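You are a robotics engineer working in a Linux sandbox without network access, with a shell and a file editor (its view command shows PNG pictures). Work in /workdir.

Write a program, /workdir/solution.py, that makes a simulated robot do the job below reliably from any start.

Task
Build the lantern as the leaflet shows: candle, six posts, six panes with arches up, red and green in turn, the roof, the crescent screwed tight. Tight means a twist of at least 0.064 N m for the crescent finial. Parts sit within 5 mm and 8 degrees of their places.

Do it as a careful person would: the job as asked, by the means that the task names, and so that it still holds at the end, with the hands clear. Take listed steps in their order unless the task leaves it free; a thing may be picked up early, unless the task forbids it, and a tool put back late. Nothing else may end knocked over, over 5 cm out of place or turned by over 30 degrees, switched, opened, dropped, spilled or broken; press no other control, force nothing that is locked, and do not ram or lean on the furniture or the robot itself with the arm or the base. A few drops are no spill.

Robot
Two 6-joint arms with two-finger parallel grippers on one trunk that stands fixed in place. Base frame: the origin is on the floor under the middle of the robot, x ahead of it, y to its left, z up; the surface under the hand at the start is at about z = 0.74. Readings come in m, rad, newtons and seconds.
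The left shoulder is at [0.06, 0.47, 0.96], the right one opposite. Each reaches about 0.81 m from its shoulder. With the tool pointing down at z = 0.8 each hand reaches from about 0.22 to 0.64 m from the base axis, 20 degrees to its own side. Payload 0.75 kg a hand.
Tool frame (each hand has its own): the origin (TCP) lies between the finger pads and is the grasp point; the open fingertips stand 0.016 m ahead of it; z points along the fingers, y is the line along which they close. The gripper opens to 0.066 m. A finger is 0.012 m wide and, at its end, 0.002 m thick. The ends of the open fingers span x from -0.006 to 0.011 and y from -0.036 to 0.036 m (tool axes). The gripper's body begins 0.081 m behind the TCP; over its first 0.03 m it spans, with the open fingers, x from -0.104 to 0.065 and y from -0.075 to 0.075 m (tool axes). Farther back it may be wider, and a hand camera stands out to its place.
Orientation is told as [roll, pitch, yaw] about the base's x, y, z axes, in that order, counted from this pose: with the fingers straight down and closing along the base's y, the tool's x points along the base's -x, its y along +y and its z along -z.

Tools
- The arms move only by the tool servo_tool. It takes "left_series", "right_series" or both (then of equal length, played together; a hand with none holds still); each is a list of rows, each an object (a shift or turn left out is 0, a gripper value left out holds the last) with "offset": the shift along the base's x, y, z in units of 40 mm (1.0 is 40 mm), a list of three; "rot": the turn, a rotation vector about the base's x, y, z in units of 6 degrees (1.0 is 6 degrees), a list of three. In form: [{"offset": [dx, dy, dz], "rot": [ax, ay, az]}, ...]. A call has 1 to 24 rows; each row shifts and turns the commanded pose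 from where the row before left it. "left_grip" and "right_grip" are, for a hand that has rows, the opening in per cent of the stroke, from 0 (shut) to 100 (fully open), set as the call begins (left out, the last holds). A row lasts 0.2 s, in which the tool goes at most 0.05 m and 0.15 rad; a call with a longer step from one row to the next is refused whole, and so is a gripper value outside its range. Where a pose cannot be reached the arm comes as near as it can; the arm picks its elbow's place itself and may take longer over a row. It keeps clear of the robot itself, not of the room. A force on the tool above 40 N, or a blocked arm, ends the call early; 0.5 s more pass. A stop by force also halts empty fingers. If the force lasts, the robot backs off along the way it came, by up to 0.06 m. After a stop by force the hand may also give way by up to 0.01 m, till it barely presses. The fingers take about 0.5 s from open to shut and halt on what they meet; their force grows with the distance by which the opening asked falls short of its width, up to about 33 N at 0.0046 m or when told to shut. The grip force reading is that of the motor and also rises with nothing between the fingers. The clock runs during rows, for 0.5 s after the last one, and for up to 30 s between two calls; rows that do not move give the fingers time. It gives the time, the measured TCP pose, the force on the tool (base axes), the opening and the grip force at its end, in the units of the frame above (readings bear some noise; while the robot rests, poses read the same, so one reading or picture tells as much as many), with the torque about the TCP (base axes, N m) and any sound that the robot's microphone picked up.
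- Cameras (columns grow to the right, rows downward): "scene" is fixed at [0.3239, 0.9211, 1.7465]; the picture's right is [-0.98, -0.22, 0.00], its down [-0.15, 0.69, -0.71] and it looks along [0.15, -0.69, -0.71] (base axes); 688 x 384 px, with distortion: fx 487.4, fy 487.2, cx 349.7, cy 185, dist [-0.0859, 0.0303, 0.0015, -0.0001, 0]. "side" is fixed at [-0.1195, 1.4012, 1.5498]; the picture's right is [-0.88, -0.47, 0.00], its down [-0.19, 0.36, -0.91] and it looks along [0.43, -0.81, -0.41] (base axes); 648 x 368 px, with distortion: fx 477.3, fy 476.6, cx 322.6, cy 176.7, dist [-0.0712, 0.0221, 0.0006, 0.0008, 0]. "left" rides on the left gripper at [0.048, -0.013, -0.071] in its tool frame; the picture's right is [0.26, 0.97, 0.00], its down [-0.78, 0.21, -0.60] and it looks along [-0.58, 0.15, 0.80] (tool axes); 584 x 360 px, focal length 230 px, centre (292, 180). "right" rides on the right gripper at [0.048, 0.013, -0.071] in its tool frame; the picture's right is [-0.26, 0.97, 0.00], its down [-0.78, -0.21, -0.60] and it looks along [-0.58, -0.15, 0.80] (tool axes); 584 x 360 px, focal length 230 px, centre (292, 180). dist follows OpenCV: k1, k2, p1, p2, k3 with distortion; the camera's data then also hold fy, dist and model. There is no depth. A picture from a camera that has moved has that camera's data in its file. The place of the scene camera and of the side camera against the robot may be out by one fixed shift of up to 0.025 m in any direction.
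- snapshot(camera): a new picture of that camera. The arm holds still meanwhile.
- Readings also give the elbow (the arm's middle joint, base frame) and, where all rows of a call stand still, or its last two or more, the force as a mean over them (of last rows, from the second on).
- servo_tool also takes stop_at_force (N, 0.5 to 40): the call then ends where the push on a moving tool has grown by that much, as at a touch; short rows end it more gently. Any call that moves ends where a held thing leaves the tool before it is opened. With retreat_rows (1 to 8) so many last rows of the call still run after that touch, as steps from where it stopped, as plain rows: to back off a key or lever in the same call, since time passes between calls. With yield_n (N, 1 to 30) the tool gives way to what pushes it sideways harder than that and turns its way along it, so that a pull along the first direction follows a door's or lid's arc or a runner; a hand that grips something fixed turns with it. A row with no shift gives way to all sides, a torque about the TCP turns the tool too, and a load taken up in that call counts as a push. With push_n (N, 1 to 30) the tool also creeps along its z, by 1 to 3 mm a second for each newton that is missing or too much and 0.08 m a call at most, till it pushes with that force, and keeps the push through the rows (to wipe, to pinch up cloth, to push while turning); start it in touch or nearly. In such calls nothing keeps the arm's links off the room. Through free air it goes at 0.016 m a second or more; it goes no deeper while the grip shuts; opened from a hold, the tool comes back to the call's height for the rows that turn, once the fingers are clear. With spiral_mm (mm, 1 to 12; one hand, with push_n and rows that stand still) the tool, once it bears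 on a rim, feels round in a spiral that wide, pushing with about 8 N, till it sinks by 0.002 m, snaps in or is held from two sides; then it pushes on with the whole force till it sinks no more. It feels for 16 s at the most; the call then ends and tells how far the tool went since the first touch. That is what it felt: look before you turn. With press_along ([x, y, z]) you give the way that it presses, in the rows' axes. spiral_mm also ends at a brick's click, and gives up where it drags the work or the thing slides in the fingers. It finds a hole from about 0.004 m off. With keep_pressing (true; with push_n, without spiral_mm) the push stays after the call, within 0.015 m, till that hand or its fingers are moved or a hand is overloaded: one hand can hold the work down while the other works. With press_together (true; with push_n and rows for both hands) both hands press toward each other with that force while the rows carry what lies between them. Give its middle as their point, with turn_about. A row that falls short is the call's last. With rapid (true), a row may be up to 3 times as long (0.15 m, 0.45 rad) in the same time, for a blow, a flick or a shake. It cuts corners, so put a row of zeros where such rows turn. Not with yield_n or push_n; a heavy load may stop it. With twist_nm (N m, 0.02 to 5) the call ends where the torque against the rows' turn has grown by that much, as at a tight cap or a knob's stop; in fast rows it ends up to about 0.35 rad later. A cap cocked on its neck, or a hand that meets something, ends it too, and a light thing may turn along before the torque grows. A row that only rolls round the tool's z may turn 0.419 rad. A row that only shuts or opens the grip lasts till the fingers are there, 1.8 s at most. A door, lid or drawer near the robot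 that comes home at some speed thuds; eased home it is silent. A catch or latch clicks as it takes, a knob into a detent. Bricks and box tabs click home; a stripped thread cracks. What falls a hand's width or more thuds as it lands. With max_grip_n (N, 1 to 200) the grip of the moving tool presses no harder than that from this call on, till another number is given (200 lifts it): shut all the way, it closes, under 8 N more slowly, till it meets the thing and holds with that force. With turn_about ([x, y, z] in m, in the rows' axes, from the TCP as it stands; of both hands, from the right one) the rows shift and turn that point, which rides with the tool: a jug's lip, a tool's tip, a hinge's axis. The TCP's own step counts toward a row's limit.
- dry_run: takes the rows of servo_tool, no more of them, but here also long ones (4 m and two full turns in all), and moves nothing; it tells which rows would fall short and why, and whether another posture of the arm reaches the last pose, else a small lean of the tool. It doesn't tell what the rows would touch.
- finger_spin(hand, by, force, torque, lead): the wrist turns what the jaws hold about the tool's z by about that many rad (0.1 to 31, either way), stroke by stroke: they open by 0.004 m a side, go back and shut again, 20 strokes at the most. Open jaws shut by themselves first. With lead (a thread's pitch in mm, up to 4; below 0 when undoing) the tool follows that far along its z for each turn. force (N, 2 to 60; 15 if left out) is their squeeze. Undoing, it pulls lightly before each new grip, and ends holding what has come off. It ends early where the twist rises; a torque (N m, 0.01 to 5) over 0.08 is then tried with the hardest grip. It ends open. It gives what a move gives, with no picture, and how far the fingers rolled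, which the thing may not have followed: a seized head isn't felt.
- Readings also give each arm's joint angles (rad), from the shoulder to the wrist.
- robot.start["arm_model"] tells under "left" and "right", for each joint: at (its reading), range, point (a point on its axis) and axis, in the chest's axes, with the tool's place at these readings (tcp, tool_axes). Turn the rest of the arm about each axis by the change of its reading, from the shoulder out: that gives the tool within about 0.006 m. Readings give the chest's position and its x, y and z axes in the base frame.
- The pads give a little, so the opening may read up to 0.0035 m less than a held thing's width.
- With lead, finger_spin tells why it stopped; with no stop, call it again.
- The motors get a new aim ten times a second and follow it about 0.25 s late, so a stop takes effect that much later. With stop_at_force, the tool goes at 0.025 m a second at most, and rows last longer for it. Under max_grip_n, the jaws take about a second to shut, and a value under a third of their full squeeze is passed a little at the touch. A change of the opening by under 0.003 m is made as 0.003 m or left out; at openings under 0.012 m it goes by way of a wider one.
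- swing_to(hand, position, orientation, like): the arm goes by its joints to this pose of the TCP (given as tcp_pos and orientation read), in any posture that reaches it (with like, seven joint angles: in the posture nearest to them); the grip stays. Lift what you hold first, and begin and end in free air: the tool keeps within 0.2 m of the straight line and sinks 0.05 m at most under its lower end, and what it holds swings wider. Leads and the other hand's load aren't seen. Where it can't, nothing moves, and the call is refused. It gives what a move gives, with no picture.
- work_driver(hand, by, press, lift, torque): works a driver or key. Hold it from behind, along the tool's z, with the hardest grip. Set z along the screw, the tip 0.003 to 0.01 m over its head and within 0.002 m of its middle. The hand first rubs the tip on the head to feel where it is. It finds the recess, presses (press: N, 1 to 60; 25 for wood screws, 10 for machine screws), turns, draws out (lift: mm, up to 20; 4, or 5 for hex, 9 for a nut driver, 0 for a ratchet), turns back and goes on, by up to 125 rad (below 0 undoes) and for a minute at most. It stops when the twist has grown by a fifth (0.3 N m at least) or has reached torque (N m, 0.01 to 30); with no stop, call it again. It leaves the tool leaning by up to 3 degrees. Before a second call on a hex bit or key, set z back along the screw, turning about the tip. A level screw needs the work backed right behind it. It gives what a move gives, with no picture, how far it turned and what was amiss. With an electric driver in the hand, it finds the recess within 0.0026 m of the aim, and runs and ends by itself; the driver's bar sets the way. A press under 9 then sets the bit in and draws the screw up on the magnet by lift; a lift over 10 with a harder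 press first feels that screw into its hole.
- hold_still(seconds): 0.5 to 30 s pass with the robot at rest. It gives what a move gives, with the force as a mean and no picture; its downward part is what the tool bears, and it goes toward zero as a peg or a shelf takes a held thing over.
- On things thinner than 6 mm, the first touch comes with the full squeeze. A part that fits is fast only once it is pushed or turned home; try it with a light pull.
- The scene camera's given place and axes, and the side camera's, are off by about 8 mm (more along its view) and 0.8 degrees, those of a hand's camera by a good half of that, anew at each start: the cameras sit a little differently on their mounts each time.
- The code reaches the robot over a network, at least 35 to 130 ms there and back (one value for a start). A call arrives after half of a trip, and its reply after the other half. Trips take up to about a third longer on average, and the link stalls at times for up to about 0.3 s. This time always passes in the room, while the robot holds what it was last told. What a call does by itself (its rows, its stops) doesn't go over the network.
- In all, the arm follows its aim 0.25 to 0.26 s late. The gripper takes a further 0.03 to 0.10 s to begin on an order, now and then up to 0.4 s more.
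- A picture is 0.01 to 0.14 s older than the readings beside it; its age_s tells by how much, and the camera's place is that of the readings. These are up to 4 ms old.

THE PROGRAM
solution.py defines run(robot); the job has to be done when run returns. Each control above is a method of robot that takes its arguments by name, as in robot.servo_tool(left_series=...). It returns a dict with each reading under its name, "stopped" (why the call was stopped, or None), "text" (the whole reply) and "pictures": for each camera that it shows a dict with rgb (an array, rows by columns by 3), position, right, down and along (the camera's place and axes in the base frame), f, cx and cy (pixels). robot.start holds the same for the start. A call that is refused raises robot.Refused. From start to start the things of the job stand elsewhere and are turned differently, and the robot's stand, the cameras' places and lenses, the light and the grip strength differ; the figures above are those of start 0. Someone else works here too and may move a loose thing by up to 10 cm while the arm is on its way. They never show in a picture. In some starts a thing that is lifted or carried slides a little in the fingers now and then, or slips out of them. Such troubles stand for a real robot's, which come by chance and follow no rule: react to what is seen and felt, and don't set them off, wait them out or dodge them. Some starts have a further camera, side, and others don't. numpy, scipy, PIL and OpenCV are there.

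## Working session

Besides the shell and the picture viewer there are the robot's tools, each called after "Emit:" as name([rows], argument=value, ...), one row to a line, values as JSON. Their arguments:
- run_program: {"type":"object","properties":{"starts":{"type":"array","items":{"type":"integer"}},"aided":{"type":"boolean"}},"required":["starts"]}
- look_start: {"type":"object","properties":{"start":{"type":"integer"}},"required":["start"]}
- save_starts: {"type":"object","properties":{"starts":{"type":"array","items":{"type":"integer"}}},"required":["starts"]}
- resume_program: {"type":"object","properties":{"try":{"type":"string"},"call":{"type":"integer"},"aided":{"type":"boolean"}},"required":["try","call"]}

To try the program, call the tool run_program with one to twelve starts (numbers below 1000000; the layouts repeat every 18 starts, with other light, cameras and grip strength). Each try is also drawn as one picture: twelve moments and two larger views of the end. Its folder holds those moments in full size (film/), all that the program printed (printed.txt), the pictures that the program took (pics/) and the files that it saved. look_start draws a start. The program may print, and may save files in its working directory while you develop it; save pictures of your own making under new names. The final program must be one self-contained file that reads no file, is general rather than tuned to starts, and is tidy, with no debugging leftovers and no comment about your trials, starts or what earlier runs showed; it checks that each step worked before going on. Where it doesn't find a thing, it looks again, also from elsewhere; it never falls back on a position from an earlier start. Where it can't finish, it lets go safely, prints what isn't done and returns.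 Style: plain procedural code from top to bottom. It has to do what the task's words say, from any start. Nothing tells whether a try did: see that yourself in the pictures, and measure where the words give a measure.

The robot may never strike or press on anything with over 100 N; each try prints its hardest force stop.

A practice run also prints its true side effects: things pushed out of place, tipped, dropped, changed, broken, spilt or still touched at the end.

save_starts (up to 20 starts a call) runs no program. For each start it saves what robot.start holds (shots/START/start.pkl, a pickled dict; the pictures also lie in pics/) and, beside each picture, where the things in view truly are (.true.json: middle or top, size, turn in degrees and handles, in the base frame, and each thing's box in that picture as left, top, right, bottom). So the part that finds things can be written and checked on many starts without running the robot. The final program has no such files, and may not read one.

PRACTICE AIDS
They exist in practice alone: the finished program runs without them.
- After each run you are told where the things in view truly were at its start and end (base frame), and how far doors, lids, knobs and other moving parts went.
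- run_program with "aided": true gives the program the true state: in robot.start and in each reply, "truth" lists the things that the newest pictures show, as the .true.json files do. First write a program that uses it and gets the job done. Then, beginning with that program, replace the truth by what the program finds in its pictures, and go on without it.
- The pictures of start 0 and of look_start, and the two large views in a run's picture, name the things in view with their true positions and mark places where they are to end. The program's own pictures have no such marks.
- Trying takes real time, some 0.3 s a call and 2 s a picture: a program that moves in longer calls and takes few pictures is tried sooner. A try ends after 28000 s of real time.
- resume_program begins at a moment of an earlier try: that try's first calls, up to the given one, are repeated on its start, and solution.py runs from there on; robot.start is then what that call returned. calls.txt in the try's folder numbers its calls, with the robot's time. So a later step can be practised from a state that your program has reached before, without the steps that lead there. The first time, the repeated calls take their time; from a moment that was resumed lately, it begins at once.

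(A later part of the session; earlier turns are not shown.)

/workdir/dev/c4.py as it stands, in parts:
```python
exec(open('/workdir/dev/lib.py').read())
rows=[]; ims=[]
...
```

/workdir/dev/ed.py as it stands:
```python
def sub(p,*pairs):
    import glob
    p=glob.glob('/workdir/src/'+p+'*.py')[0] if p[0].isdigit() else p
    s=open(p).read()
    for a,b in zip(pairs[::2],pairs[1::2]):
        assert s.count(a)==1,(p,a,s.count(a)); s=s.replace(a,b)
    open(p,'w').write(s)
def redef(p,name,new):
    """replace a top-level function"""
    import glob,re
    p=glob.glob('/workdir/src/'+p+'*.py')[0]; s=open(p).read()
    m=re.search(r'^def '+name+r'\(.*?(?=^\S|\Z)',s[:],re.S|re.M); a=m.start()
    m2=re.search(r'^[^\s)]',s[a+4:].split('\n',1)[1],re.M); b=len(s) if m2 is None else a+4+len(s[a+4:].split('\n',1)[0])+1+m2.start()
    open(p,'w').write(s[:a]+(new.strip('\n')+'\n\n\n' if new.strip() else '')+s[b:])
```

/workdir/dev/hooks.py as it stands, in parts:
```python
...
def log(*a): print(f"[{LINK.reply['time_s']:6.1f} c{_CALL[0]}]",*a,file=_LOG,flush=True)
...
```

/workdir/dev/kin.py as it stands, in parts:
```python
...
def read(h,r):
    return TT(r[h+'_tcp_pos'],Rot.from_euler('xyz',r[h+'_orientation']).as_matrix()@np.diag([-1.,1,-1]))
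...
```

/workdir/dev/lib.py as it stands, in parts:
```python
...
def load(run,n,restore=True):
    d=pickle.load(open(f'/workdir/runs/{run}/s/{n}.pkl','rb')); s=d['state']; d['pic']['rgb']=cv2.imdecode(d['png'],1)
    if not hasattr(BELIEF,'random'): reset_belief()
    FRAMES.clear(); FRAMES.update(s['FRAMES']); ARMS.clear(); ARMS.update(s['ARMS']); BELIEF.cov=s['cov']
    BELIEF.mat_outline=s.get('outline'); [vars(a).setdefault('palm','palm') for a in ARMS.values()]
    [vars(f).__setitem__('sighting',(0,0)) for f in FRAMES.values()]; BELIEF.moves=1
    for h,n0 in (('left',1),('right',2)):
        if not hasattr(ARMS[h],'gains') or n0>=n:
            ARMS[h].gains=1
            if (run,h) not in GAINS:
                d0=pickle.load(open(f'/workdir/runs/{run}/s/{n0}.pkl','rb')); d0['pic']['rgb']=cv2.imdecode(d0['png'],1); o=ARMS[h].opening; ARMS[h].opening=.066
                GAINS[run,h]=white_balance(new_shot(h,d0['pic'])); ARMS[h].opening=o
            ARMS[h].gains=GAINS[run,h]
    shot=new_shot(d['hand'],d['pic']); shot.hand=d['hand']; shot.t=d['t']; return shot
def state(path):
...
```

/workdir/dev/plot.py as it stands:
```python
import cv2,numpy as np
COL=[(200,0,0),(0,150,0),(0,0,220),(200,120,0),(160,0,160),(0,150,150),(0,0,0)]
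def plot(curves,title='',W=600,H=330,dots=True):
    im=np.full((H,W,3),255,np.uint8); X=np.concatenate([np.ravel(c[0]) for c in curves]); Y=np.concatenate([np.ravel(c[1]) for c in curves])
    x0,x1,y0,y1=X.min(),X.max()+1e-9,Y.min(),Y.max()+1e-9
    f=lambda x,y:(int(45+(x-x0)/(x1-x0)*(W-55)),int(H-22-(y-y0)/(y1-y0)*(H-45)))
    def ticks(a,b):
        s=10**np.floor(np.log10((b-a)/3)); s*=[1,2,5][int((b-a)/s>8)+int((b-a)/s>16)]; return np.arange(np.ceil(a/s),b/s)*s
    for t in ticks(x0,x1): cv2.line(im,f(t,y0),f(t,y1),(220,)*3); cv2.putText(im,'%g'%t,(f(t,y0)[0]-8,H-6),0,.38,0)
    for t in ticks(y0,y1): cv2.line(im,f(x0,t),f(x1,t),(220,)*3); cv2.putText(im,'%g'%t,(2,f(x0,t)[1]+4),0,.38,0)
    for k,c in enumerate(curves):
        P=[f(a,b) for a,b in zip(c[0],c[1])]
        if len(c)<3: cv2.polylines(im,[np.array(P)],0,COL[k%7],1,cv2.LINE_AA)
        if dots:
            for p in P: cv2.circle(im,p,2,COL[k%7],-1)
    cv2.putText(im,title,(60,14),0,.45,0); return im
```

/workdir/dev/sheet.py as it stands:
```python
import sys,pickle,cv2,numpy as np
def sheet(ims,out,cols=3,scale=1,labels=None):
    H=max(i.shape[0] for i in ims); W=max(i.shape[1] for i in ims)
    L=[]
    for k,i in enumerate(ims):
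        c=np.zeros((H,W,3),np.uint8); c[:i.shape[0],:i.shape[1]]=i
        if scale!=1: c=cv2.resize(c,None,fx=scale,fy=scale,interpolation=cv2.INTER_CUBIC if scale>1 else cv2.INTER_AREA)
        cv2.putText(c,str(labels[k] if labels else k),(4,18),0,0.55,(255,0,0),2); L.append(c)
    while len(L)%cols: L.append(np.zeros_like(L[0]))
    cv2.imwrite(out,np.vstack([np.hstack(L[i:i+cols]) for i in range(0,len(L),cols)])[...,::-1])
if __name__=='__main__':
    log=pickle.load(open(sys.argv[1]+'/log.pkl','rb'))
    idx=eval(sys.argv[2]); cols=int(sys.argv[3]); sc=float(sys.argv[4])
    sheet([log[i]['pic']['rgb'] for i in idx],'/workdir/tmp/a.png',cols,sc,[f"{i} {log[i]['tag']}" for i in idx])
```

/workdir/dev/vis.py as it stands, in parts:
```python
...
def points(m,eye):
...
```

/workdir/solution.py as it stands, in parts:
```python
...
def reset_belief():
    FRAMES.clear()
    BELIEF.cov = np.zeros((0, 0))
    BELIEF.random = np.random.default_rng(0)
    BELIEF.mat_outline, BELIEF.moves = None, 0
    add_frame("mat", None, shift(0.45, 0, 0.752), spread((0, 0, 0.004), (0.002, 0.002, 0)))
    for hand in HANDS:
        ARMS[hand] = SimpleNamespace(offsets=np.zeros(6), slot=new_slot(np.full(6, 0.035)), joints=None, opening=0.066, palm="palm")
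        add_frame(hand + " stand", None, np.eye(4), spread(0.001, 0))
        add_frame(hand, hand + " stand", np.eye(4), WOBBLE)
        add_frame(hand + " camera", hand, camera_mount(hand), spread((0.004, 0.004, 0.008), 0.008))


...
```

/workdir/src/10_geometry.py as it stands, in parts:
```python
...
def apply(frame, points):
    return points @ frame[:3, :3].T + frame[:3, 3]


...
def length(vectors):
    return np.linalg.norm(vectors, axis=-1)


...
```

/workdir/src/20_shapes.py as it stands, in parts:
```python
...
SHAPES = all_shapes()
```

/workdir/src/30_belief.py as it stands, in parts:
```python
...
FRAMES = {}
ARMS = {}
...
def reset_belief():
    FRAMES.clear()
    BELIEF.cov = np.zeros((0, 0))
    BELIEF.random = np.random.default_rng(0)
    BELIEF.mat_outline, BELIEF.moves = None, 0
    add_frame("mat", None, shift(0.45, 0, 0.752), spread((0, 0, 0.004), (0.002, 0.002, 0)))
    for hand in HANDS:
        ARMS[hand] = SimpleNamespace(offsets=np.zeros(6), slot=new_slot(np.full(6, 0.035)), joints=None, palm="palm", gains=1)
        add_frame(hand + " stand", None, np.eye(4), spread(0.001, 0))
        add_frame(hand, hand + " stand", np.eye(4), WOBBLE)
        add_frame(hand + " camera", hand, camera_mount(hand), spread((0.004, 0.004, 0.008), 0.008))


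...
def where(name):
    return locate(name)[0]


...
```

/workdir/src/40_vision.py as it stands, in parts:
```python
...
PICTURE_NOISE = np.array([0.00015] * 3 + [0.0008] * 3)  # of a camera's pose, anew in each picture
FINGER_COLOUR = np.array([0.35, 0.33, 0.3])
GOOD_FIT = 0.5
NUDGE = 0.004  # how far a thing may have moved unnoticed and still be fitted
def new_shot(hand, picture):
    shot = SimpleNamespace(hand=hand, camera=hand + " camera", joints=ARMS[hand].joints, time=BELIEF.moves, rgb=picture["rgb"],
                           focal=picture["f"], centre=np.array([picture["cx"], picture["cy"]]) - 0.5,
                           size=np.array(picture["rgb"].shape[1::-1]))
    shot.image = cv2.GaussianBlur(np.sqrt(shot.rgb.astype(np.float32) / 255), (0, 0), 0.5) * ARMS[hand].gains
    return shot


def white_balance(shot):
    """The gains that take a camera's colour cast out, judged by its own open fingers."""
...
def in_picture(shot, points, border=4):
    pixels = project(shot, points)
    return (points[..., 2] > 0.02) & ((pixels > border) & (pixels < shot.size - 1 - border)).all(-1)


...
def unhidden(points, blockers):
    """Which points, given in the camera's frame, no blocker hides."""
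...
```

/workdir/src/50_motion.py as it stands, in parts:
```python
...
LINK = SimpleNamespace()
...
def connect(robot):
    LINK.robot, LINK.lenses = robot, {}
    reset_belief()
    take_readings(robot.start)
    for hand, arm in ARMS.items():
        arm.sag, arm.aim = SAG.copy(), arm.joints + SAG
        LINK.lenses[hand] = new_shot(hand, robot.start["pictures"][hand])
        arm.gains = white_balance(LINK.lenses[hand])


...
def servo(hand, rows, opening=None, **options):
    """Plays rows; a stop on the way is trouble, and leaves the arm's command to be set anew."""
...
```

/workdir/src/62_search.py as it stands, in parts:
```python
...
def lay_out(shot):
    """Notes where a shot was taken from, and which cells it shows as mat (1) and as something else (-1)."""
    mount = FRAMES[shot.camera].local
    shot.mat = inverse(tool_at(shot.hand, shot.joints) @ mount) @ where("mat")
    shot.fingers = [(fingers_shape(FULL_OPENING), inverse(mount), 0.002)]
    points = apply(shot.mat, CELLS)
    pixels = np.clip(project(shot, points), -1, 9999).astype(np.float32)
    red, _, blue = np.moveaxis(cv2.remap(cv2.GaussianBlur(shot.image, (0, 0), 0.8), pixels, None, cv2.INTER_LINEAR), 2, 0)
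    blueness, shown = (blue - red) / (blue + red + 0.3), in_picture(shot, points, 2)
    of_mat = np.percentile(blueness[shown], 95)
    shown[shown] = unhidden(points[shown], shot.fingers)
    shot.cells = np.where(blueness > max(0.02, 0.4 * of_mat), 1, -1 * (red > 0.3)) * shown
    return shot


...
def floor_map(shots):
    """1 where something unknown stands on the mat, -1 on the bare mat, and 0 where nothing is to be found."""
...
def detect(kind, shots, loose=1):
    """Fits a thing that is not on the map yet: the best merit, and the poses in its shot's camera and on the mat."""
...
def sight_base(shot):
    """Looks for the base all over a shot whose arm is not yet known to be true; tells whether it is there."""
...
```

View /tmp/s.png

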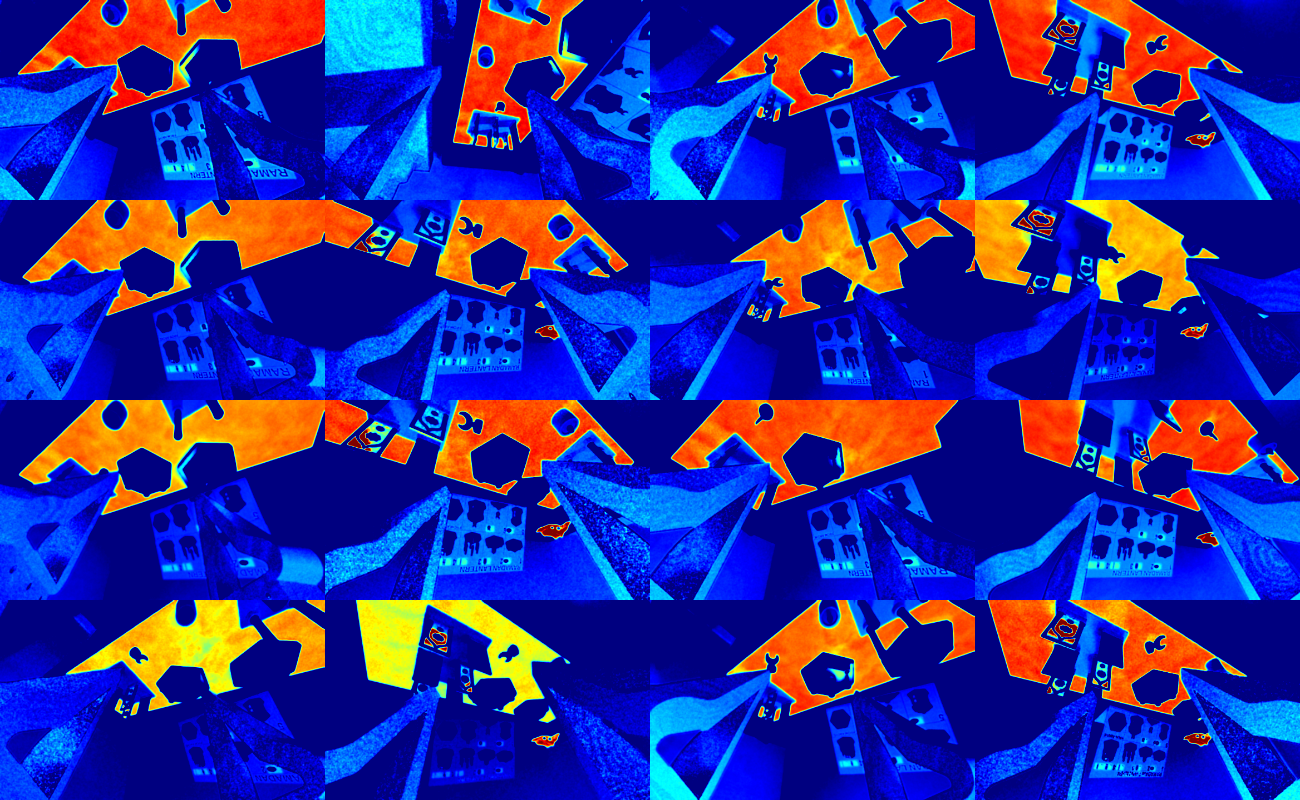

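```bash
cd /workdir; python3 - <<'EOF'
exec(open('dev/ed.py').read())
redef('40','white_balance','')
sub('40',' * ARMS[hand].gains','','FINGER_COLOUR = np.array([0.35, 0.33, 0.3])\n','')
sub('30','palm="palm", gains=1)','palm="palm")')
sub('50','        arm.gains = white_balance(LINK.lenses[hand])\n','')
s=open('dev/lib.py').read()
a=s.index("    for h,n0 in (('left'"); b=s.index("    shot=new_shot(d['hand'],d['pic']);")
open('dev/lib.py','w').write(s[:a]+s[b:])
sub('62','''    red, _, blue = np.moveaxis(cv2.remap(cv2.GaussianBlur(shot.image, (0, 0), 0.8), pixels, None, cv2.INTER_LINEAR), 2, 0)
    blueness, shown = (blue - red) / (blue + red + 0.3), in_picture(shot, points, 2)
    of_mat = np.percentile(blueness[shown], 95)
    shown[shown] = unhidden(points[shown], shot.fingers)
    shot.cells = np.where(blueness > max(0.02, 0.4 * of_mat), 1, -1 * (red > 0.3)) * shown
''','''    red, green, blue = np.moveaxis(cv2.remap(cv2.GaussianBlur(shot.image, (0, 0), 0.8), pixels, None, cv2.INTER_LINEAR), 2, 0)
    tints, shown = np.dstack([blue - red, green - (blue + red) / 2]) / (blue + red + 0.3)[..., None], in_picture(shot, points, 2)
    shown[shown] = unhidden(points[shown], shot.fingers)
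    of_mat = np.median(tints[shown & (tints[..., 0] >= np.percentile(tints[shown, 0], 88))], axis=0)
    shot.cells = np.where(length(tints - of_mat) < 0.024, 1, -1 * (np.maximum(red, green) > 0.3)) * shown
''')
EOF
cat > dev/c5.py <<'EOF'
exec(open('/workdir/dev/lib.py').read())
ims=[]
def note(*a): pass
for run in sys.argv[1:]:
    n=[int(l.split('shot')[1].split()[0]) for l in open(f'/workdir/runs/{run}/log.txt').read().split('endings')[1].split('\n') if 'shot' in l][0] if '57' not in run else 14
    shots=[load(run,k) for k in range(3,n)]; last=load(run,n)
    if '57' in run: shots=shots[:1]
    shots=[lay_out(s) for s in shots]; old={k:FRAMES[k].local for k in ('roof','post rack','pane rack','candle','crescent')}
    for k in old: FRAMES[k].parent=None
    fl=floor_map(shots)[0]; ims.append(cv2.resize(((fl+1)*127).astype(np.uint8),(433,217))); out=[]
    if '57' in run: print(sight_base(shots[0])); continue
    for k in old:
        w,_,p=detect(k,shots); FRAMES[k].parent='mat'; out.append(f'{k} {w:.2f} {1e3*length(apply(p,SHAPES[k].centre)-apply(old[k],SHAPES[k].centre)):.0f}')
    print(run,out,flush=True)
ims+=[ims[0]*0]*(-len(ims)%3)
cv2.imwrite('/tmp/s.png',np.vstack([np.hstack(ims[k:k+3]) for k in range(0,len(ims),3)]))
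EOF
time python3 dev/c5.py 035_start57 035_start36 035_start39 033_start17 033_start3 033_start10 034_start29 035_start77 033_start11; grep -h detect runs/034_start29/log.txt runs/033_start17/log.txt | head -20 | tr '\n' ' '
```

```text
True
035_start36 ['roof 0.71 0', 'post rack 0.59 0', 'pane rack 0.51 0', 'candle 0.75 0', 'crescent 0.77 0']
035_start39 ['roof 0.80 0', 'post rack 0.76 0', 'pane rack 0.76 0', 'candle 0.77 0', 'crescent 0.84 0']
033_start17 ['roof 0.80 0', 'post rack 0.70 0', 'pane rack 0.60 0', 'candle 0.80 1', 'crescent 0.84 0']
033_start3 ['roof 0.69 0', 'post rack 0.66 0', 'pane rack 0.76 0', 'candle 0.74 2', 'crescent 0.82 1']
033_start10 ['roof 0.76 0', 'post rack 0.65 0', 'pane rack 0.67 0', 'candle 0.77 1', 'crescent 0.80 0']
034_start29 ['roof 0.79 0', 'post rack 0.63 0', 'pane rack 0.55 0', 'candle 0.78 1', 'crescent 0.79 0']
035_start77 ['roof 0.71 0', 'post rack 0.67 0', 'pane rack 0.67 1', 'candle 0.71 0', 'crescent 0.73 0']
033_start11 ['roof 0.78 0', 'post rack 0.64 0', 'pane rack 0.59 0', 'candle 0.77 1', 'crescent 0.81 0']
[   5.8 c4] detect base 0.82 [  29.1 c17] detect base 0.77 [  50.1 c28] detect roof 0.79 [  50.1 c28] detect post rack 0.63 [  50.1 c28] detect pane rack 0.56 [  50.1 c28] detect candle 0.77 [  50.1 c28] detect crescent 0.79 [   5.7 c4] detect base 0.82 [  29.0 c17] detect base 0.78 [  50.2 c28] detect roof 0.8 [  50.2 c28] detect post rack 0.69 [  50.2 c28] detect pane rack 0.33 [  62.8 c34] detect pane rack 0.6 [  62.8 c34] detect candle 0.79 [  62.8 c34] detect crescent 0.84 [ 158.3 c91] detect base 0.8 [ 209.6 c120] detect base 0.79 
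real	1m18.159s
user	1m43.477s
sys	0m0.293s
```

View /tmp/s.png

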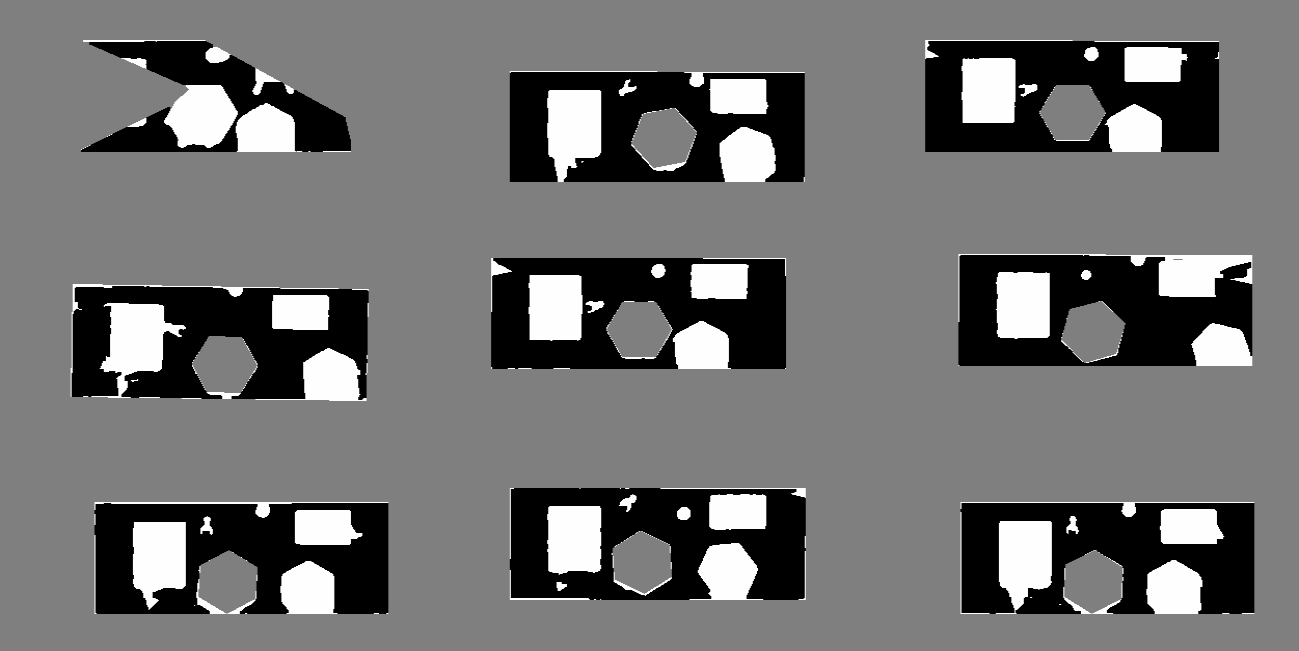

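```bash
cd /workdir; cat dev/panes.py; python3 dev/panes.py 033_start0 033_start3 033_start5 033_start10 033_start11 033_start17 | cut -c1-250
```

```text
import sys,re
for run in sys.argv[1:]:
    print('==',run); on=False; line=''
    for l in open(f'/workdir/runs/{run}/log.txt'):
        if 'CHECKPOINT posts' in l: on=True
        if 'CHECKPOINT panes' in l: on=False
        if not on: continue
        c=re.search(r'c(\d+)\]',l); t=re.sub(r'^\[.*?\] ','',l).strip(); nums=lambda s:[float(x) for x in re.findall(r'-?\d+\.?\d*',s)]
        br=re.findall(r'\[(.*?)\]',t)
        if t.startswith('install'): line=f"c{c[1]} {t.split()[3][0].upper()} e{nums(br[0])[2]:.1f}"
        elif t.startswith('hover'): v=nums(br[0]); line+=f"\n     s{t.split()[3][:2].strip('.')} x{v[0]:.1f} H{v[1]:.1f}/{v[2]:.0f}"
        elif t.startswith('sweep') or t.startswith('down'): v=nums(br[0]); line+=f" {'D' if t[0]=='d' else ''}{v[1]:.1f}/{v[2]:.1f}"
        elif t.startswith('seat'): v=nums(br[0]); print(line.replace('\n     ',' ',1),f"=> {v[0]:.1f} {v[1]:.1f} {v[2]:.1f} t{v[3]:.0f} {v[4]:.0f} {v[5]:.0f}"); line=''
        elif t.startswith('TROUBLE') and 'sit right' not in t: print(line,t); line=''
== 033_start0
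c334 L e1.5 s-1 x-0.4 H-12.1/28 -9.3/22.8 -7.0/17.8 -3.7/14.0 D1.0/13.1 D0.4/9.7 D-0.1/3.4 => -0.7 -1.6 -0.6 t-11 -1 -3
c376 L e1.7 s-1 x-0.3 H-11.2/27 -8.6/21.7 -5.8/17.3 -1.2/12.7 D0.9/10.8 D-0.2/2.6 => -0.0 -0.8 -1.0 t0 1 25
c416 L e1.6 s1 x-0.2 H11.1/27 9.9/21.9 5.4/17.7 1.0/15.0 D-2.4/10.9 D-0.9/8.7 D0.7/2.6 => -0.0 0.5 -0.4 t2 3 7
c445 R e1.1 s-1 x0.1 H-11.4/27 -9.6/23.0 -6.5/16.8 -1.1/11.7 D-0.3/9.6 D0.4/3.7 => -0.5 3.8 3.5 t-9 8 -21
c479 R e1.1 s-1 x-0.1 H-11.9/30 -9.9/27.2 -8.3/16.6 -6.8/11.6 D-5.8/11.3 D-5.0/7.9 D-5.5/3.0 => 1.2 -7.8 -0.5 t-3 10 -29
c511 R e0.8
     s-1 x-0.8 H-11.7/31 -9.7/23.0 -6.4/20.9 -5.5/19.1 D-3.1/18.3 D-3.4/18.5 D-3.7/18.2 D-3.6/18.2 D-4.1/18.0
     s-1 x-0.9 H-11.9/31 -9.4/22.8 -6.8/20.5 -4.2/18.6 D-2.7/19.0 D-2.6/18.7 D-1.9/18.3 D-2.2/18.2 D-3.5/18.0
     s-1 x0.3 H-11.9/31 -9.3/22.2 -7.2/18.5 -3.7/15.9 D-0.3/14.9 D1.9/14.1 D1.8/13.8 D2.3/13.5 D1.5/13.2
     s-1 x-0.9 H-11.9/34 -9.3/23.1 -4.5/20.7 -2.9/19.1 D-1.8/18.6 D-1.4/18.4 D-1.8/18.3 D-1.6/18.3 D-2.5/18.1 TROUBLE install the green pane does not go into its seat
c577 R e1.1 s-1 x-0.1 H-12.3/30 -10.4/27.6 -7.1/17.6 -3.3/14.0 D-0.1/11.9 D0.0/10.4 D-0.4/4.4 => 0.2 2.2 1.0 t-21 -2 -47
c606 R e0.9 s1 x-0.7 H11.6/24 8.0/21.1 6.2/16.5 3.8/14.7 D-0.8/12.7 D-2.1/14.3 D-0.4/13.1 D-1.0/11.5 D-1.0/0.2 => -0.8 -0.8 -0.9 t-25 3 -4
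c642 R e0.9 s1 x0.1 H12.4/25 9.0/21.1 5.8/17.0 2.5/13.1 D-1.8/12.3 D-1.5/14.3 D-1.2/12.5 D-1.6/11.3 D-1.4/0.3 => 1.4 -5.1 -2.7 t5 6 -33
c681 L e1.4 s-1 x-0.1 H-11.4/28 -8.8/22.1 -6.6/16.6 -5.8/12.9 D-3.9/11.2 D-3.5/7.8 D-4.2/0.7 => -1.2 -7.2 0.1 t-32 6 -26
c715 L e1.2 s-1 x-0.2 H-12.4/27 -9.8/23.6 -6.7/16.1 -4.0/14.5 D1.8/12.9 D0.9/7.2 D-0.1/1.1 => -0.6 1.0 -1.1 t6 11 6
== 033_start3
c327 R e1.1 s-1 x-1.0 H-11.9/26 -11.2/25.5 -8.0/16.6 -5.9/14.2 D-2.0/13.6 D-0.4/11.7 D-0.6/9.0 D-0.9/3.3 => 0.4 -1.0 -1.2 t-2 -1 14
c374 L e1.7 s1 x-0.3 H11.8/28 9.4/21.7 6.8/17.1 2.6/15.1 D-0.9/10.7 D0.5/2.7 => 0.2 2.9 2.5 t-2 -9 -39
c406 L e1.4 s1 x0.3 H11.6/28 9.7/20.9 5.8/18.5 2.6/14.6 D-1.2/11.0 D-0.6/7.6 D0.1/0.8 => 1.1 0.0 -0.2 t22 -5 -7
c435 R e1.3 s-1 x0.3 H-11.9/28 -8.6/20.8 -5.8/18.5 -3.9/15.2 D2.0/13.8 D1.7/11.8 D1.4/10.0 D0.7/4.5 => 0.5 1.4 -0.7 t19 -5 -5
c468 R e1.3 s1 x-0.7 H11.5/28 8.5/22.2 3.4/18.1 1.4/14.6 D-0.3/14.4 D-1.4/8.2 D-0.5/0.5 => 0.6 1.7 -0.2 t10 -16 20
c496 R e1.3 s-1 x-0.1 H-12.1/27 -8.4/20.9 -6.1/16.7 -2.8/14.3 D2.0/12.1 D1.1/11.5 D1.2/9.4 D-0.0/4.2 => 0.6 -0.5 -1.4 t1 -1 -11
c527 R e1.2 s1 x0.1 H12.2/26 9.4/22.2 6.3/17.9 4.5/15.0 D-1.1/12.8 D-1.2/11.9 D-0.9/9.9 D0.1/5.1 => -0.7 0.6 -0.1 t-2 0 -32
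== 033_start5
c316 L e1.6 s-1 x0.2 H-11.5/28 -9.3/23.8 -6.1/16.9 -3.5/14.4 D1.1/13.1 D1.5/11.1 D1.4/8.8 D1.1/3.3 => 0.8 0.3 -0.6 t-12 -6 -1
c364 L e1.8 s-1 x0.9 H-11.8/29 -10.6/21.2 -6.6/17.1 -3.1/13.8 D0.8/10.3 D0.2/5.6 => 0.3 0.1 -0.3 t1 -1 2
c394 R e0.9 s-1 x-0.4 H-12.0/25 -8.2/24.2 -5.7/18.9 -2.7/13.9 D-0.6/13.3 D-0.1/6.6 D-1.2/-1.2 => 1.2 0.1 -0.3 t-19 -3 23
c431 R e1.0 s-1 x-1.5 H-11.3/22 -10.7/24.6 -7.7/16.8 -5.1/14.0 D-4.4/14.1 D-3.6/13.7 D-3.4/13.6 D-3.9/13.7 D-4.8/13.4
     s-1 x-0.8 H-12.1/31 -9.5/18.5 -6.7/19.0 -3.6/14.7 D1.9/15.0 D2.8/13.8 D2.8/13.7 D3.0/13.8 D2.4/13.4
     s-1 x0.8 H-11.9/31 -12.0/17.5 -7.5/19.0 -2.8/19.1 D0.2/19.1 D0.4/18.5 D0.1/18.5 D0.4/18.4 D-0.2/18.4
     s-1 x0.1 H-12.2/28 -9.9/21.5 -7.5/19.3 -2.9/13.1 D0.8/12.6 D0.0/7.4 D-0.0/4.8 => 0.8 4.0 0.9 t-4 -9 19
c514 L e1.0 s-1 x-0.1 H-11.3/27 -7.2/20.1 -4.5/18.7 -3.4/16.2 D2.0/15.0 D0.8/17.1 D-0.8/11.8 D-1.0/10.0 D-0.8/2.9 => -0.1 -0.7 -0.1 t-5 4 -6
c545 R e0.9 s1 x0.6 H12.4/25 7.2/21.4 5.6/18.3 3.5/14.8 D-2.1/11.7 D-1.4/12.1 D-1.1/9.6 D-0.8/3.5 => -0.7 -1.0 -0.4 t-30 2 -16
c577 R e1.0 s1 x0.7 H12.7/26 8.3/21.7 4.9/17.0 3.9/14.9 D-2.0/13.9 D-1.1/14.0 D-0.8/14.1 D-0.5/13.8 D0.5/13.5
     s1 x0.2 H11.1/27 10.8/23.0 8.9/18.6 6.2/10.6 D5.2/5.8 => -1.0 5.7 0.3 t67 -5 -24
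c630 L e1.4 s-1 x0.4 H-12.5/28 -10.0/21.6 -8.0/16.3 -3.9/14.8 D0.9/12.0 D1.0/8.8 D0.6/2.6 => -0.7 2.1 -2.4 t19 7 -0
== 033_start10
== 033_start11
c319 L e1.8 s-1 x6.8 H-11.4/25 -13.5/27.4 -11.6/16.0 -11.1/13.5 D-8.8/13.3 D-4.9/12.3 D-5.3/11.7 D-5.6/9.8 D-6.5/6.8 => -4.4 -7.0 5.6 t-1 17 -23
 TROUBLE install the left hand missed the red pane
 TROUBLE install no grip on the red pane is within reach
 TROUBLE install no grip on the red pane is within reach
== 033_start17
c315 L e1.5 s-1 x1.5 H-11.5/27 -9.3/23.7 -6.8/17.0 -4.4/14.7 D-1.0/13.8 D-2.5/14.4 D-3.1/14.4 D-3.9/14.6 D-5.6/14.7
     s-1 x0.5 H-11.5/30 -9.4/21.6 -6.8/16.7 -3.2/15.1 D1.1/12.9 D1.1/13.7 D-0.5/11.8 D-0.8/10.7 D-0.7/6.2 => -0.7 -1.7 -0.7 t-14 -4 12
c379 L e1.7 s-1 x1.9 H-12.8/23 -6.3/22.3 -4.9/16.9 -0.8/12.7 D2.4/10.7 D0.6/4.4 => 1.1 -0.1 -0.2 t0 -3 26
c428 L e1.3 s-1 x0.8 H-10.7/28 -9.7/24.0 -5.3/17.0 -0.9/14.3 D3.0/10.6 D-0.5/1.8 => -0.5 -0.2 -0.5 t20 -4 9
c479 L e1.0 s-1 x0.2 H-11.4/25 -8.9/21.6 -6.0/17.0 -2.3/14.0 D1.7/14.1 D0.5/14.7 D-2.5/13.7 D-3.6/13.6 D-1.9/4.3 => -0.1 -0.2 -0.6 t-4 6 -24
c531 L e1.1 s1 x0.3 H12.3/27 7.8/21.8 5.0/15.5 1.3/14.2 D-2.4/12.5 D-2.6/15.0 D0.6/14.7 D0.3/9.3 D-0.3/0.4 => 0.2 0.9 -0.5 t-13 -1 14
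c582 L e1.6 s1 x0.3 H11.7/29 9.3/21.7 7.1/17.2 2.4/14.6 D0.3/13.9 D-0.7/8.0 D0.2/1.6 => -0.2 -1.2 -0.4 t-8 -8 -20
```

```bash
cd /workdir; cat dev/sj.py; cat > dev/c6.py <<'EOF'
import numpy as np,sys,glob,re
import cv2
np.set_printoptions(precision=1,suppress=True,linewidth=200)
exec(open('/workdir/dev/plot.py').read()) if 0 else None
for run in sys.argv[1:]:
    R=[l.split() for l in open(f'/workdir/runs/{run}/servo.txt')]
    for h in ('left','right'):
        A=np.array([[float(x) for x in r[2:]] for r in R if r[1]==h]); q=A[:,1:7]; aim=A[:,7:13]; n=A[:,0]
        dq=np.diff(q,axis=0); lag=(aim-q)[1:]; q=q[1:]; n=n[1:]
        out=[]
        for j in range(6):
            k=(np.abs(dq[:,j])>.008)&(n<=9)&(n>=3)&(np.abs(lag[:,j])<.08)
            g=np.sin(q[k,1]+.2)*.3+np.sin(q[k,1]+q[k,2])*.3; s=np.sign(dq[k,j])
            X=np.c_[np.ones(k.sum()),s,g-.5,s*(g-.5)]; y=lag[k,j]; w=np.ones(len(y))
            for _ in range(10):
                b=np.linalg.lstsq(X*w[:,None],y*w,rcond=None)[0]; r=y-X@b; w=1/np.sqrt(1+(r/.002)**2)
            out.append(f"j{j}: {b[0]*1e3:5.1f} ±{b[1]*1e3:4.1f} ({b[2]*1e3:4.0f},{b[3]*1e3:4.0f}) r{np.median(abs(r))*1.5e3:.1f}")
        print(run[4:],h[0],' | '.join(out[:5]))
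EOF
python3 dev/c6.py 033_start0 033_start3 033_start5 033_start17
```

```text
"""sj.py run first last : joints from the servo log, in mrad"""
import sys,numpy as np
np.set_printoptions(linewidth=200,suppress=True)
run,a,b=sys.argv[1],int(sys.argv[2]),int(sys.argv[3]); last={}
for l in open(f'/workdir/runs/{run}/servo.txt'):
    w=l.split(); v=np.array(w[3:],float)
    if a<=int(w[0])<=b and w[1] in last and (len(sys.argv)<5 or w[1][0]==sys.argv[4]):
        f=lambda x:' '.join(f'{y*1e3:5.0f}' for y in x)
        print(w[0],w[1][0],f'{w[2]:>2}','dq',f(v[:5]-last[w[1]][:5]),'| daim',f(v[6:11]-last[w[1]][6:11]),'| lag',f(v[6:11]-v[:5]),'| sag',f(v[13:15]),'q6 %.2f w%.0f'%(v[5],v[18]*1e3))
    last[w[1]]=v
start0 l j0:   0.6 ± 2.4 (  16,  16) r1.9 | j1: -26.6 ±21.7 ( -50,  42) r3.1 | j2:  -5.4 ± 6.9 (  26,   4) r7.4 | j3:  -2.5 ±-1.0 ( -20, -16) r4.5 | j4:  -0.5 ± 3.8 (  -8, -10) r6.3
start0 r j0:   0.2 ± 1.8 (  -2,  -7) r1.7 | j1: -25.6 ±21.1 ( -42,  35) r3.6 | j2: -12.1 ± 6.1 ( -33,  -8) r6.2 | j3:   1.4 ± 3.0 (   5,   3) r5.0 | j4:   1.6 ± 3.2 (   2,  26) r5.6
start3 l j0:  -0.7 ± 2.3 (   2,  -0) r1.0 | j1: -30.6 ±20.8 ( -56,  28) r3.1 | j2:  -3.6 ± 4.5 (   5, -21) r3.8 | j3:   0.0 ± 0.1 (   5,  -4) r2.1 | j4:   0.9 ± 2.4 ( -12, -20) r3.5
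start3 r j0:  -1.9 ± 3.1 (   4,   6) r2.0 | j1: -28.6 ±22.8 ( -78,  37) r3.1 | j2:  -1.3 ± 6.1 (  17,  -2) r6.5 | j3:   2.1 ± 1.3 (  22,   4) r4.2 | j4:  -3.2 ± 3.3 ( -29, -11) r4.3
start5 l j0:  -1.1 ± 3.5 ( -35,   6) r5.0 | j1: -21.6 ±21.9 (-147,  23) r5.9 | j2:  27.4 ± 6.4 (  94,   1) r13.3 | j3:  10.9 ± 3.4 (  43,  17) r10.4 | j4: -19.3 ± 1.1 ( -37, -23) r11.5
start5 r j0:  -0.6 ± 2.1 (   9,  -4) r2.4 | j1: -22.5 ±21.5 ( -37,  29) r5.3 | j2: -11.0 ± 7.5 ( -22,  -1) r9.4 | j3:   8.0 ± 4.5 (  27,  -2) r7.2 | j4:   0.2 ± 3.5 (   7,   6) r6.5
start17 l j0:   7.7 ± 3.5 ( -59,  21) r5.0 | j1: -26.8 ±22.4 ( -86,  32) r10.9 | j2:  35.3 ± 6.0 ( 117,  84) r17.1 | j3: -22.1 ±-6.2 ( 100, -75) r29.9 | j4: -27.3 ±-0.3 ( -62, -47) r18.5
start17 r j0:   3.7 ± 1.2 (  18,   8) r3.4 | j1: -37.2 ±20.2 ( -97,  33) r3.4 | j2: -13.5 ±-8.2 ( -94,-124) r5.1 | j3:  -3.8 ± 1.8 (  24, -49) r4.4 | j4:  -3.3 ± 6.2 ( -60,  70) r6.3
```

```bash
cd /workdir; grep -n "sag\b\|PLAY\|SAG" src/*.py dev/*.py | grep -v "^dev/e[0-9]\|^dev/t[0-9]" | cut -c1-170; cat dev/dry.py
```

```text
src/50_motion.py:7:PLAY = np.array([0.002, 0.018, 0.007, 0.0025, 0.003, 0.003])  # how far a joint's command leads it, for friction
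src/50_motion.py:8:SAG = np.array([0, -0.018, 0, 0, 0, 0])  # and for the arm's weight
src/50_motion.py:34:        arm.sag, arm.aim = SAG.copy(), arm.joints + SAG
src/50_motion.py:77:                swing(hand, arm.joints + arm.sag)
src/50_motion.py:91:        lead = np.where(way == 0, np.clip(arm.aim - reached - arm.sag, -PLAY, PLAY), way * PLAY)
src/50_motion.py:92:        rows += rows_to(hand, reached + arm.sag + lead)
src/50_motion.py:99:        arm.sag = arm.sag + np.abs(way) * lag * (0.6 if np.abs(arm.joints - start).max() > 0.2 else 0.35)
src/50_motion.py:135:    servo(hand, rows_to(hand, arm.joints + arm.sag) + [{}])
dev/dry.py:20:        s.q={h:arm_joints(h,rd(h,s.start)) for h in HANDS}; s.c={h:arm_chain(h,s.q[h]+SAG)[0] for h in HANDS}
dev/dry.py:26:    def go(s,h): a=arm_joints(h,s.c[h])-SAG; s.q[h]=np.clip(s.q[h],a-PLAY,a+PLAY)
dev/exh.py:56:    take_readings(r); A=ARMS[h]; A.aim=arm_joints(h,T); A.sag=SAG.copy(); log('sync',h,mm(A.aim-A.joints))
dev/hooks.py:67:    finally: print(_CALL[0],hand,len(rows),*np.r_[ARMS[hand].joints,ARMS[hand].aim,ARMS[hand].sag,ARMS[hand].opening,LINK.reply[hand+'_ft_force']].round(4
dev/sj.py:9:        print(w[0],w[1][0],f'{w[2]:>2}','dq',f(v[:5]-last[w[1]][:5]),'| daim',f(v[6:11]-last[w[1]][6:11]),'| lag',f(v[6:11]-v[:5]),'| sag',f(v[13:15]),'q6 %.2
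"""dry.py layouts... : the job with a mock robot and perfect sight"""
exec(open('/workdir/dev/lib.py').read())
import json,traceback
_gl=glob;_js=json
H=open('/workdir/dev/hooks.py').read(); exec(H[H.index('KIND='):H.index('_run=None')])
np.set_printoptions(precision=2)
V=int(os.environ.get('V',0)); OUT=[]
def mm(v): return (np.asarray(v)*1e3).round(1)
def note(*a):
    if V or a[0] in ('TROUBLE',): print(f'  [{R.t:.0f}]',*a)
    if a[0]=='pick': OUT.append(f"{a[1][:2]}{a[2][0].upper()}{a[4]:.1f}")
    if a[0]=='handover': OUT.append('>')
    if a[0]=='install': OUT.append(f"e{a[3][2]:.1f}")
    if a[0]=='building place': OUT.append(str([float(x) for x in a[2]]+[round(float(length(a[1][:2]/1e3-apply(where('crescent'),Z*.028)[:2])),2)]))
def checkpoint(t): OUT.append('|')
class Mock:
    Refused=RuntimeError
    def __init__(s,n):
        s.start=pickle.load(open(f'/workdir/shots/{n}/start.pkl','rb')); s.t=0; s.w={h:.066 for h in HANDS}; s.next=0; s.shots=0
        s.q={h:arm_joints(h,rd(h,s.start)) for h in HANDS}; s.c={h:arm_chain(h,s.q[h]+SAG)[0] for h in HANDS}
    def reply(s):
        r=dict(stopped=None,time_s=s.t,text='')
        for h in HANDS:
            T=arm_chain(h,s.q[h])[0]; r[h+'_tcp_pos']=T[:3,3]; r[h+'_orientation']=Rotation.from_matrix(T[:3,:3]@FINGERS_DOWN).as_euler('xyz'); r[h+'_gripper_width']=s.w[h]; r[h+'_ft_force']=0; r[h+'_moment']=np.array([0,0,.3*('crescent' in FRAMES and FRAMES['crescent'].parent=='roof' and nut_height()<-.0003)])
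        return r
    def go(s,h): a=arm_joints(h,s.c[h])-SAG; s.q[h]=np.clip(s.q[h],a-PLAY,a+PLAY)
    def servo_tool(s,**k):
        for h in HANDS:
            for row in k.get(h+'_series',[]):
                o=np.array(row.get('offset',(0,0,0)))*.04; r=np.array(row.get('rot',(0,0,0)))*ROW_TURN; assert length(o)<=.05 and length(r)<=.15
                s.c[h]=pose(s.c[h][:3,3]+o,turn(r)@s.c[h][:3,:3]); s.go(h); s.t+=.2
            if h+'_grip' in k: s.w[h]=k[h+'_grip']*.00066 or (s.next-.0013)
        s.t+=.6; return s.reply()
    def swing_to(s,hand,position,orientation,like):
        s.c[hand]=pose(position,Rotation.from_euler('xyz',orientation).as_matrix()@FINGERS_DOWN); s.go(hand); return s.reply()
    def snapshot(s,camera): s.shots+=1; s.t+=.2; return dict(pictures=s.start['pictures'])
def see(shot,name):
    e=visible_edges(shot,shape_of(name),relate(name,shot.camera)[0],obstacles(shot,name)); ok=len(e.slopes)>=20
    if V>1: print('     see',shot.hand,name,len(e.slopes))
    if ok: accept(shot,name,SimpleNamespace(weight=e.slopes.T@e.slopes*.6,pull=np.zeros(6)))
    return ok
LAST={}
_gh=get_hold
def get_hold(*a): LAST['get_hold']=a; return _gh(*a)
_tr=travel
def travel(*a): LAST['travel']=a; return _tr(*a)
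_take=take
def take(hand,name,grip,width): R.next=width; _take(hand,name,grip,width)
_tm=take_moon
def take_moon(hand): R.next=.003; _tm(hand)
_st=start_thread
def start_thread(): _st(); OUT.append('thread')
def search(name,shots=()): raise Trouble('search '+name)
def survey():
    from_truth(truth_list(S)); c=FRAMES['post rack'].local; a=wrap(heading(c[:3,0]),np.pi); p=FRAMES['pane rack'].local[:3,3]
    ys=[FRAMES[n].local[1,3]+d for n,d in (('post rack',.09),('roof',.09))]; y=(max(ys)+p[1]-.085)/2
    BELIEF.mat_outline=apply(shift(*c[:3,3])@spin(Z,a),rectangle(-.068,.262,-.657,.193,0))[:,:2]
    for h in HANDS:
        for v in OVERVIEWS[:3]: see(take_overview(h,v),'base')
        park(h)
if __name__=='__main__':
  for S in map(int,sys.argv[1:]):
    R=Mock(S); OUT.clear(); t=time.time()
    try: run(R)
    except Trouble as e: OUT.append('FAILED '+str(e)); pickle.dump(dict(FRAMES=FRAMES,ARMS=ARMS,cov=BELIEF.cov,outline=BELIEF.mat_outline,SEATS=SEATS,LAST=LAST),open(f'/tmp/fail{S}.pkl','wb'))
    print(S,f'cpu {time.time()-t:.0f} sim {R.t:.0f} shots {R.shots}',' '.join(OUT),flush=True)
```

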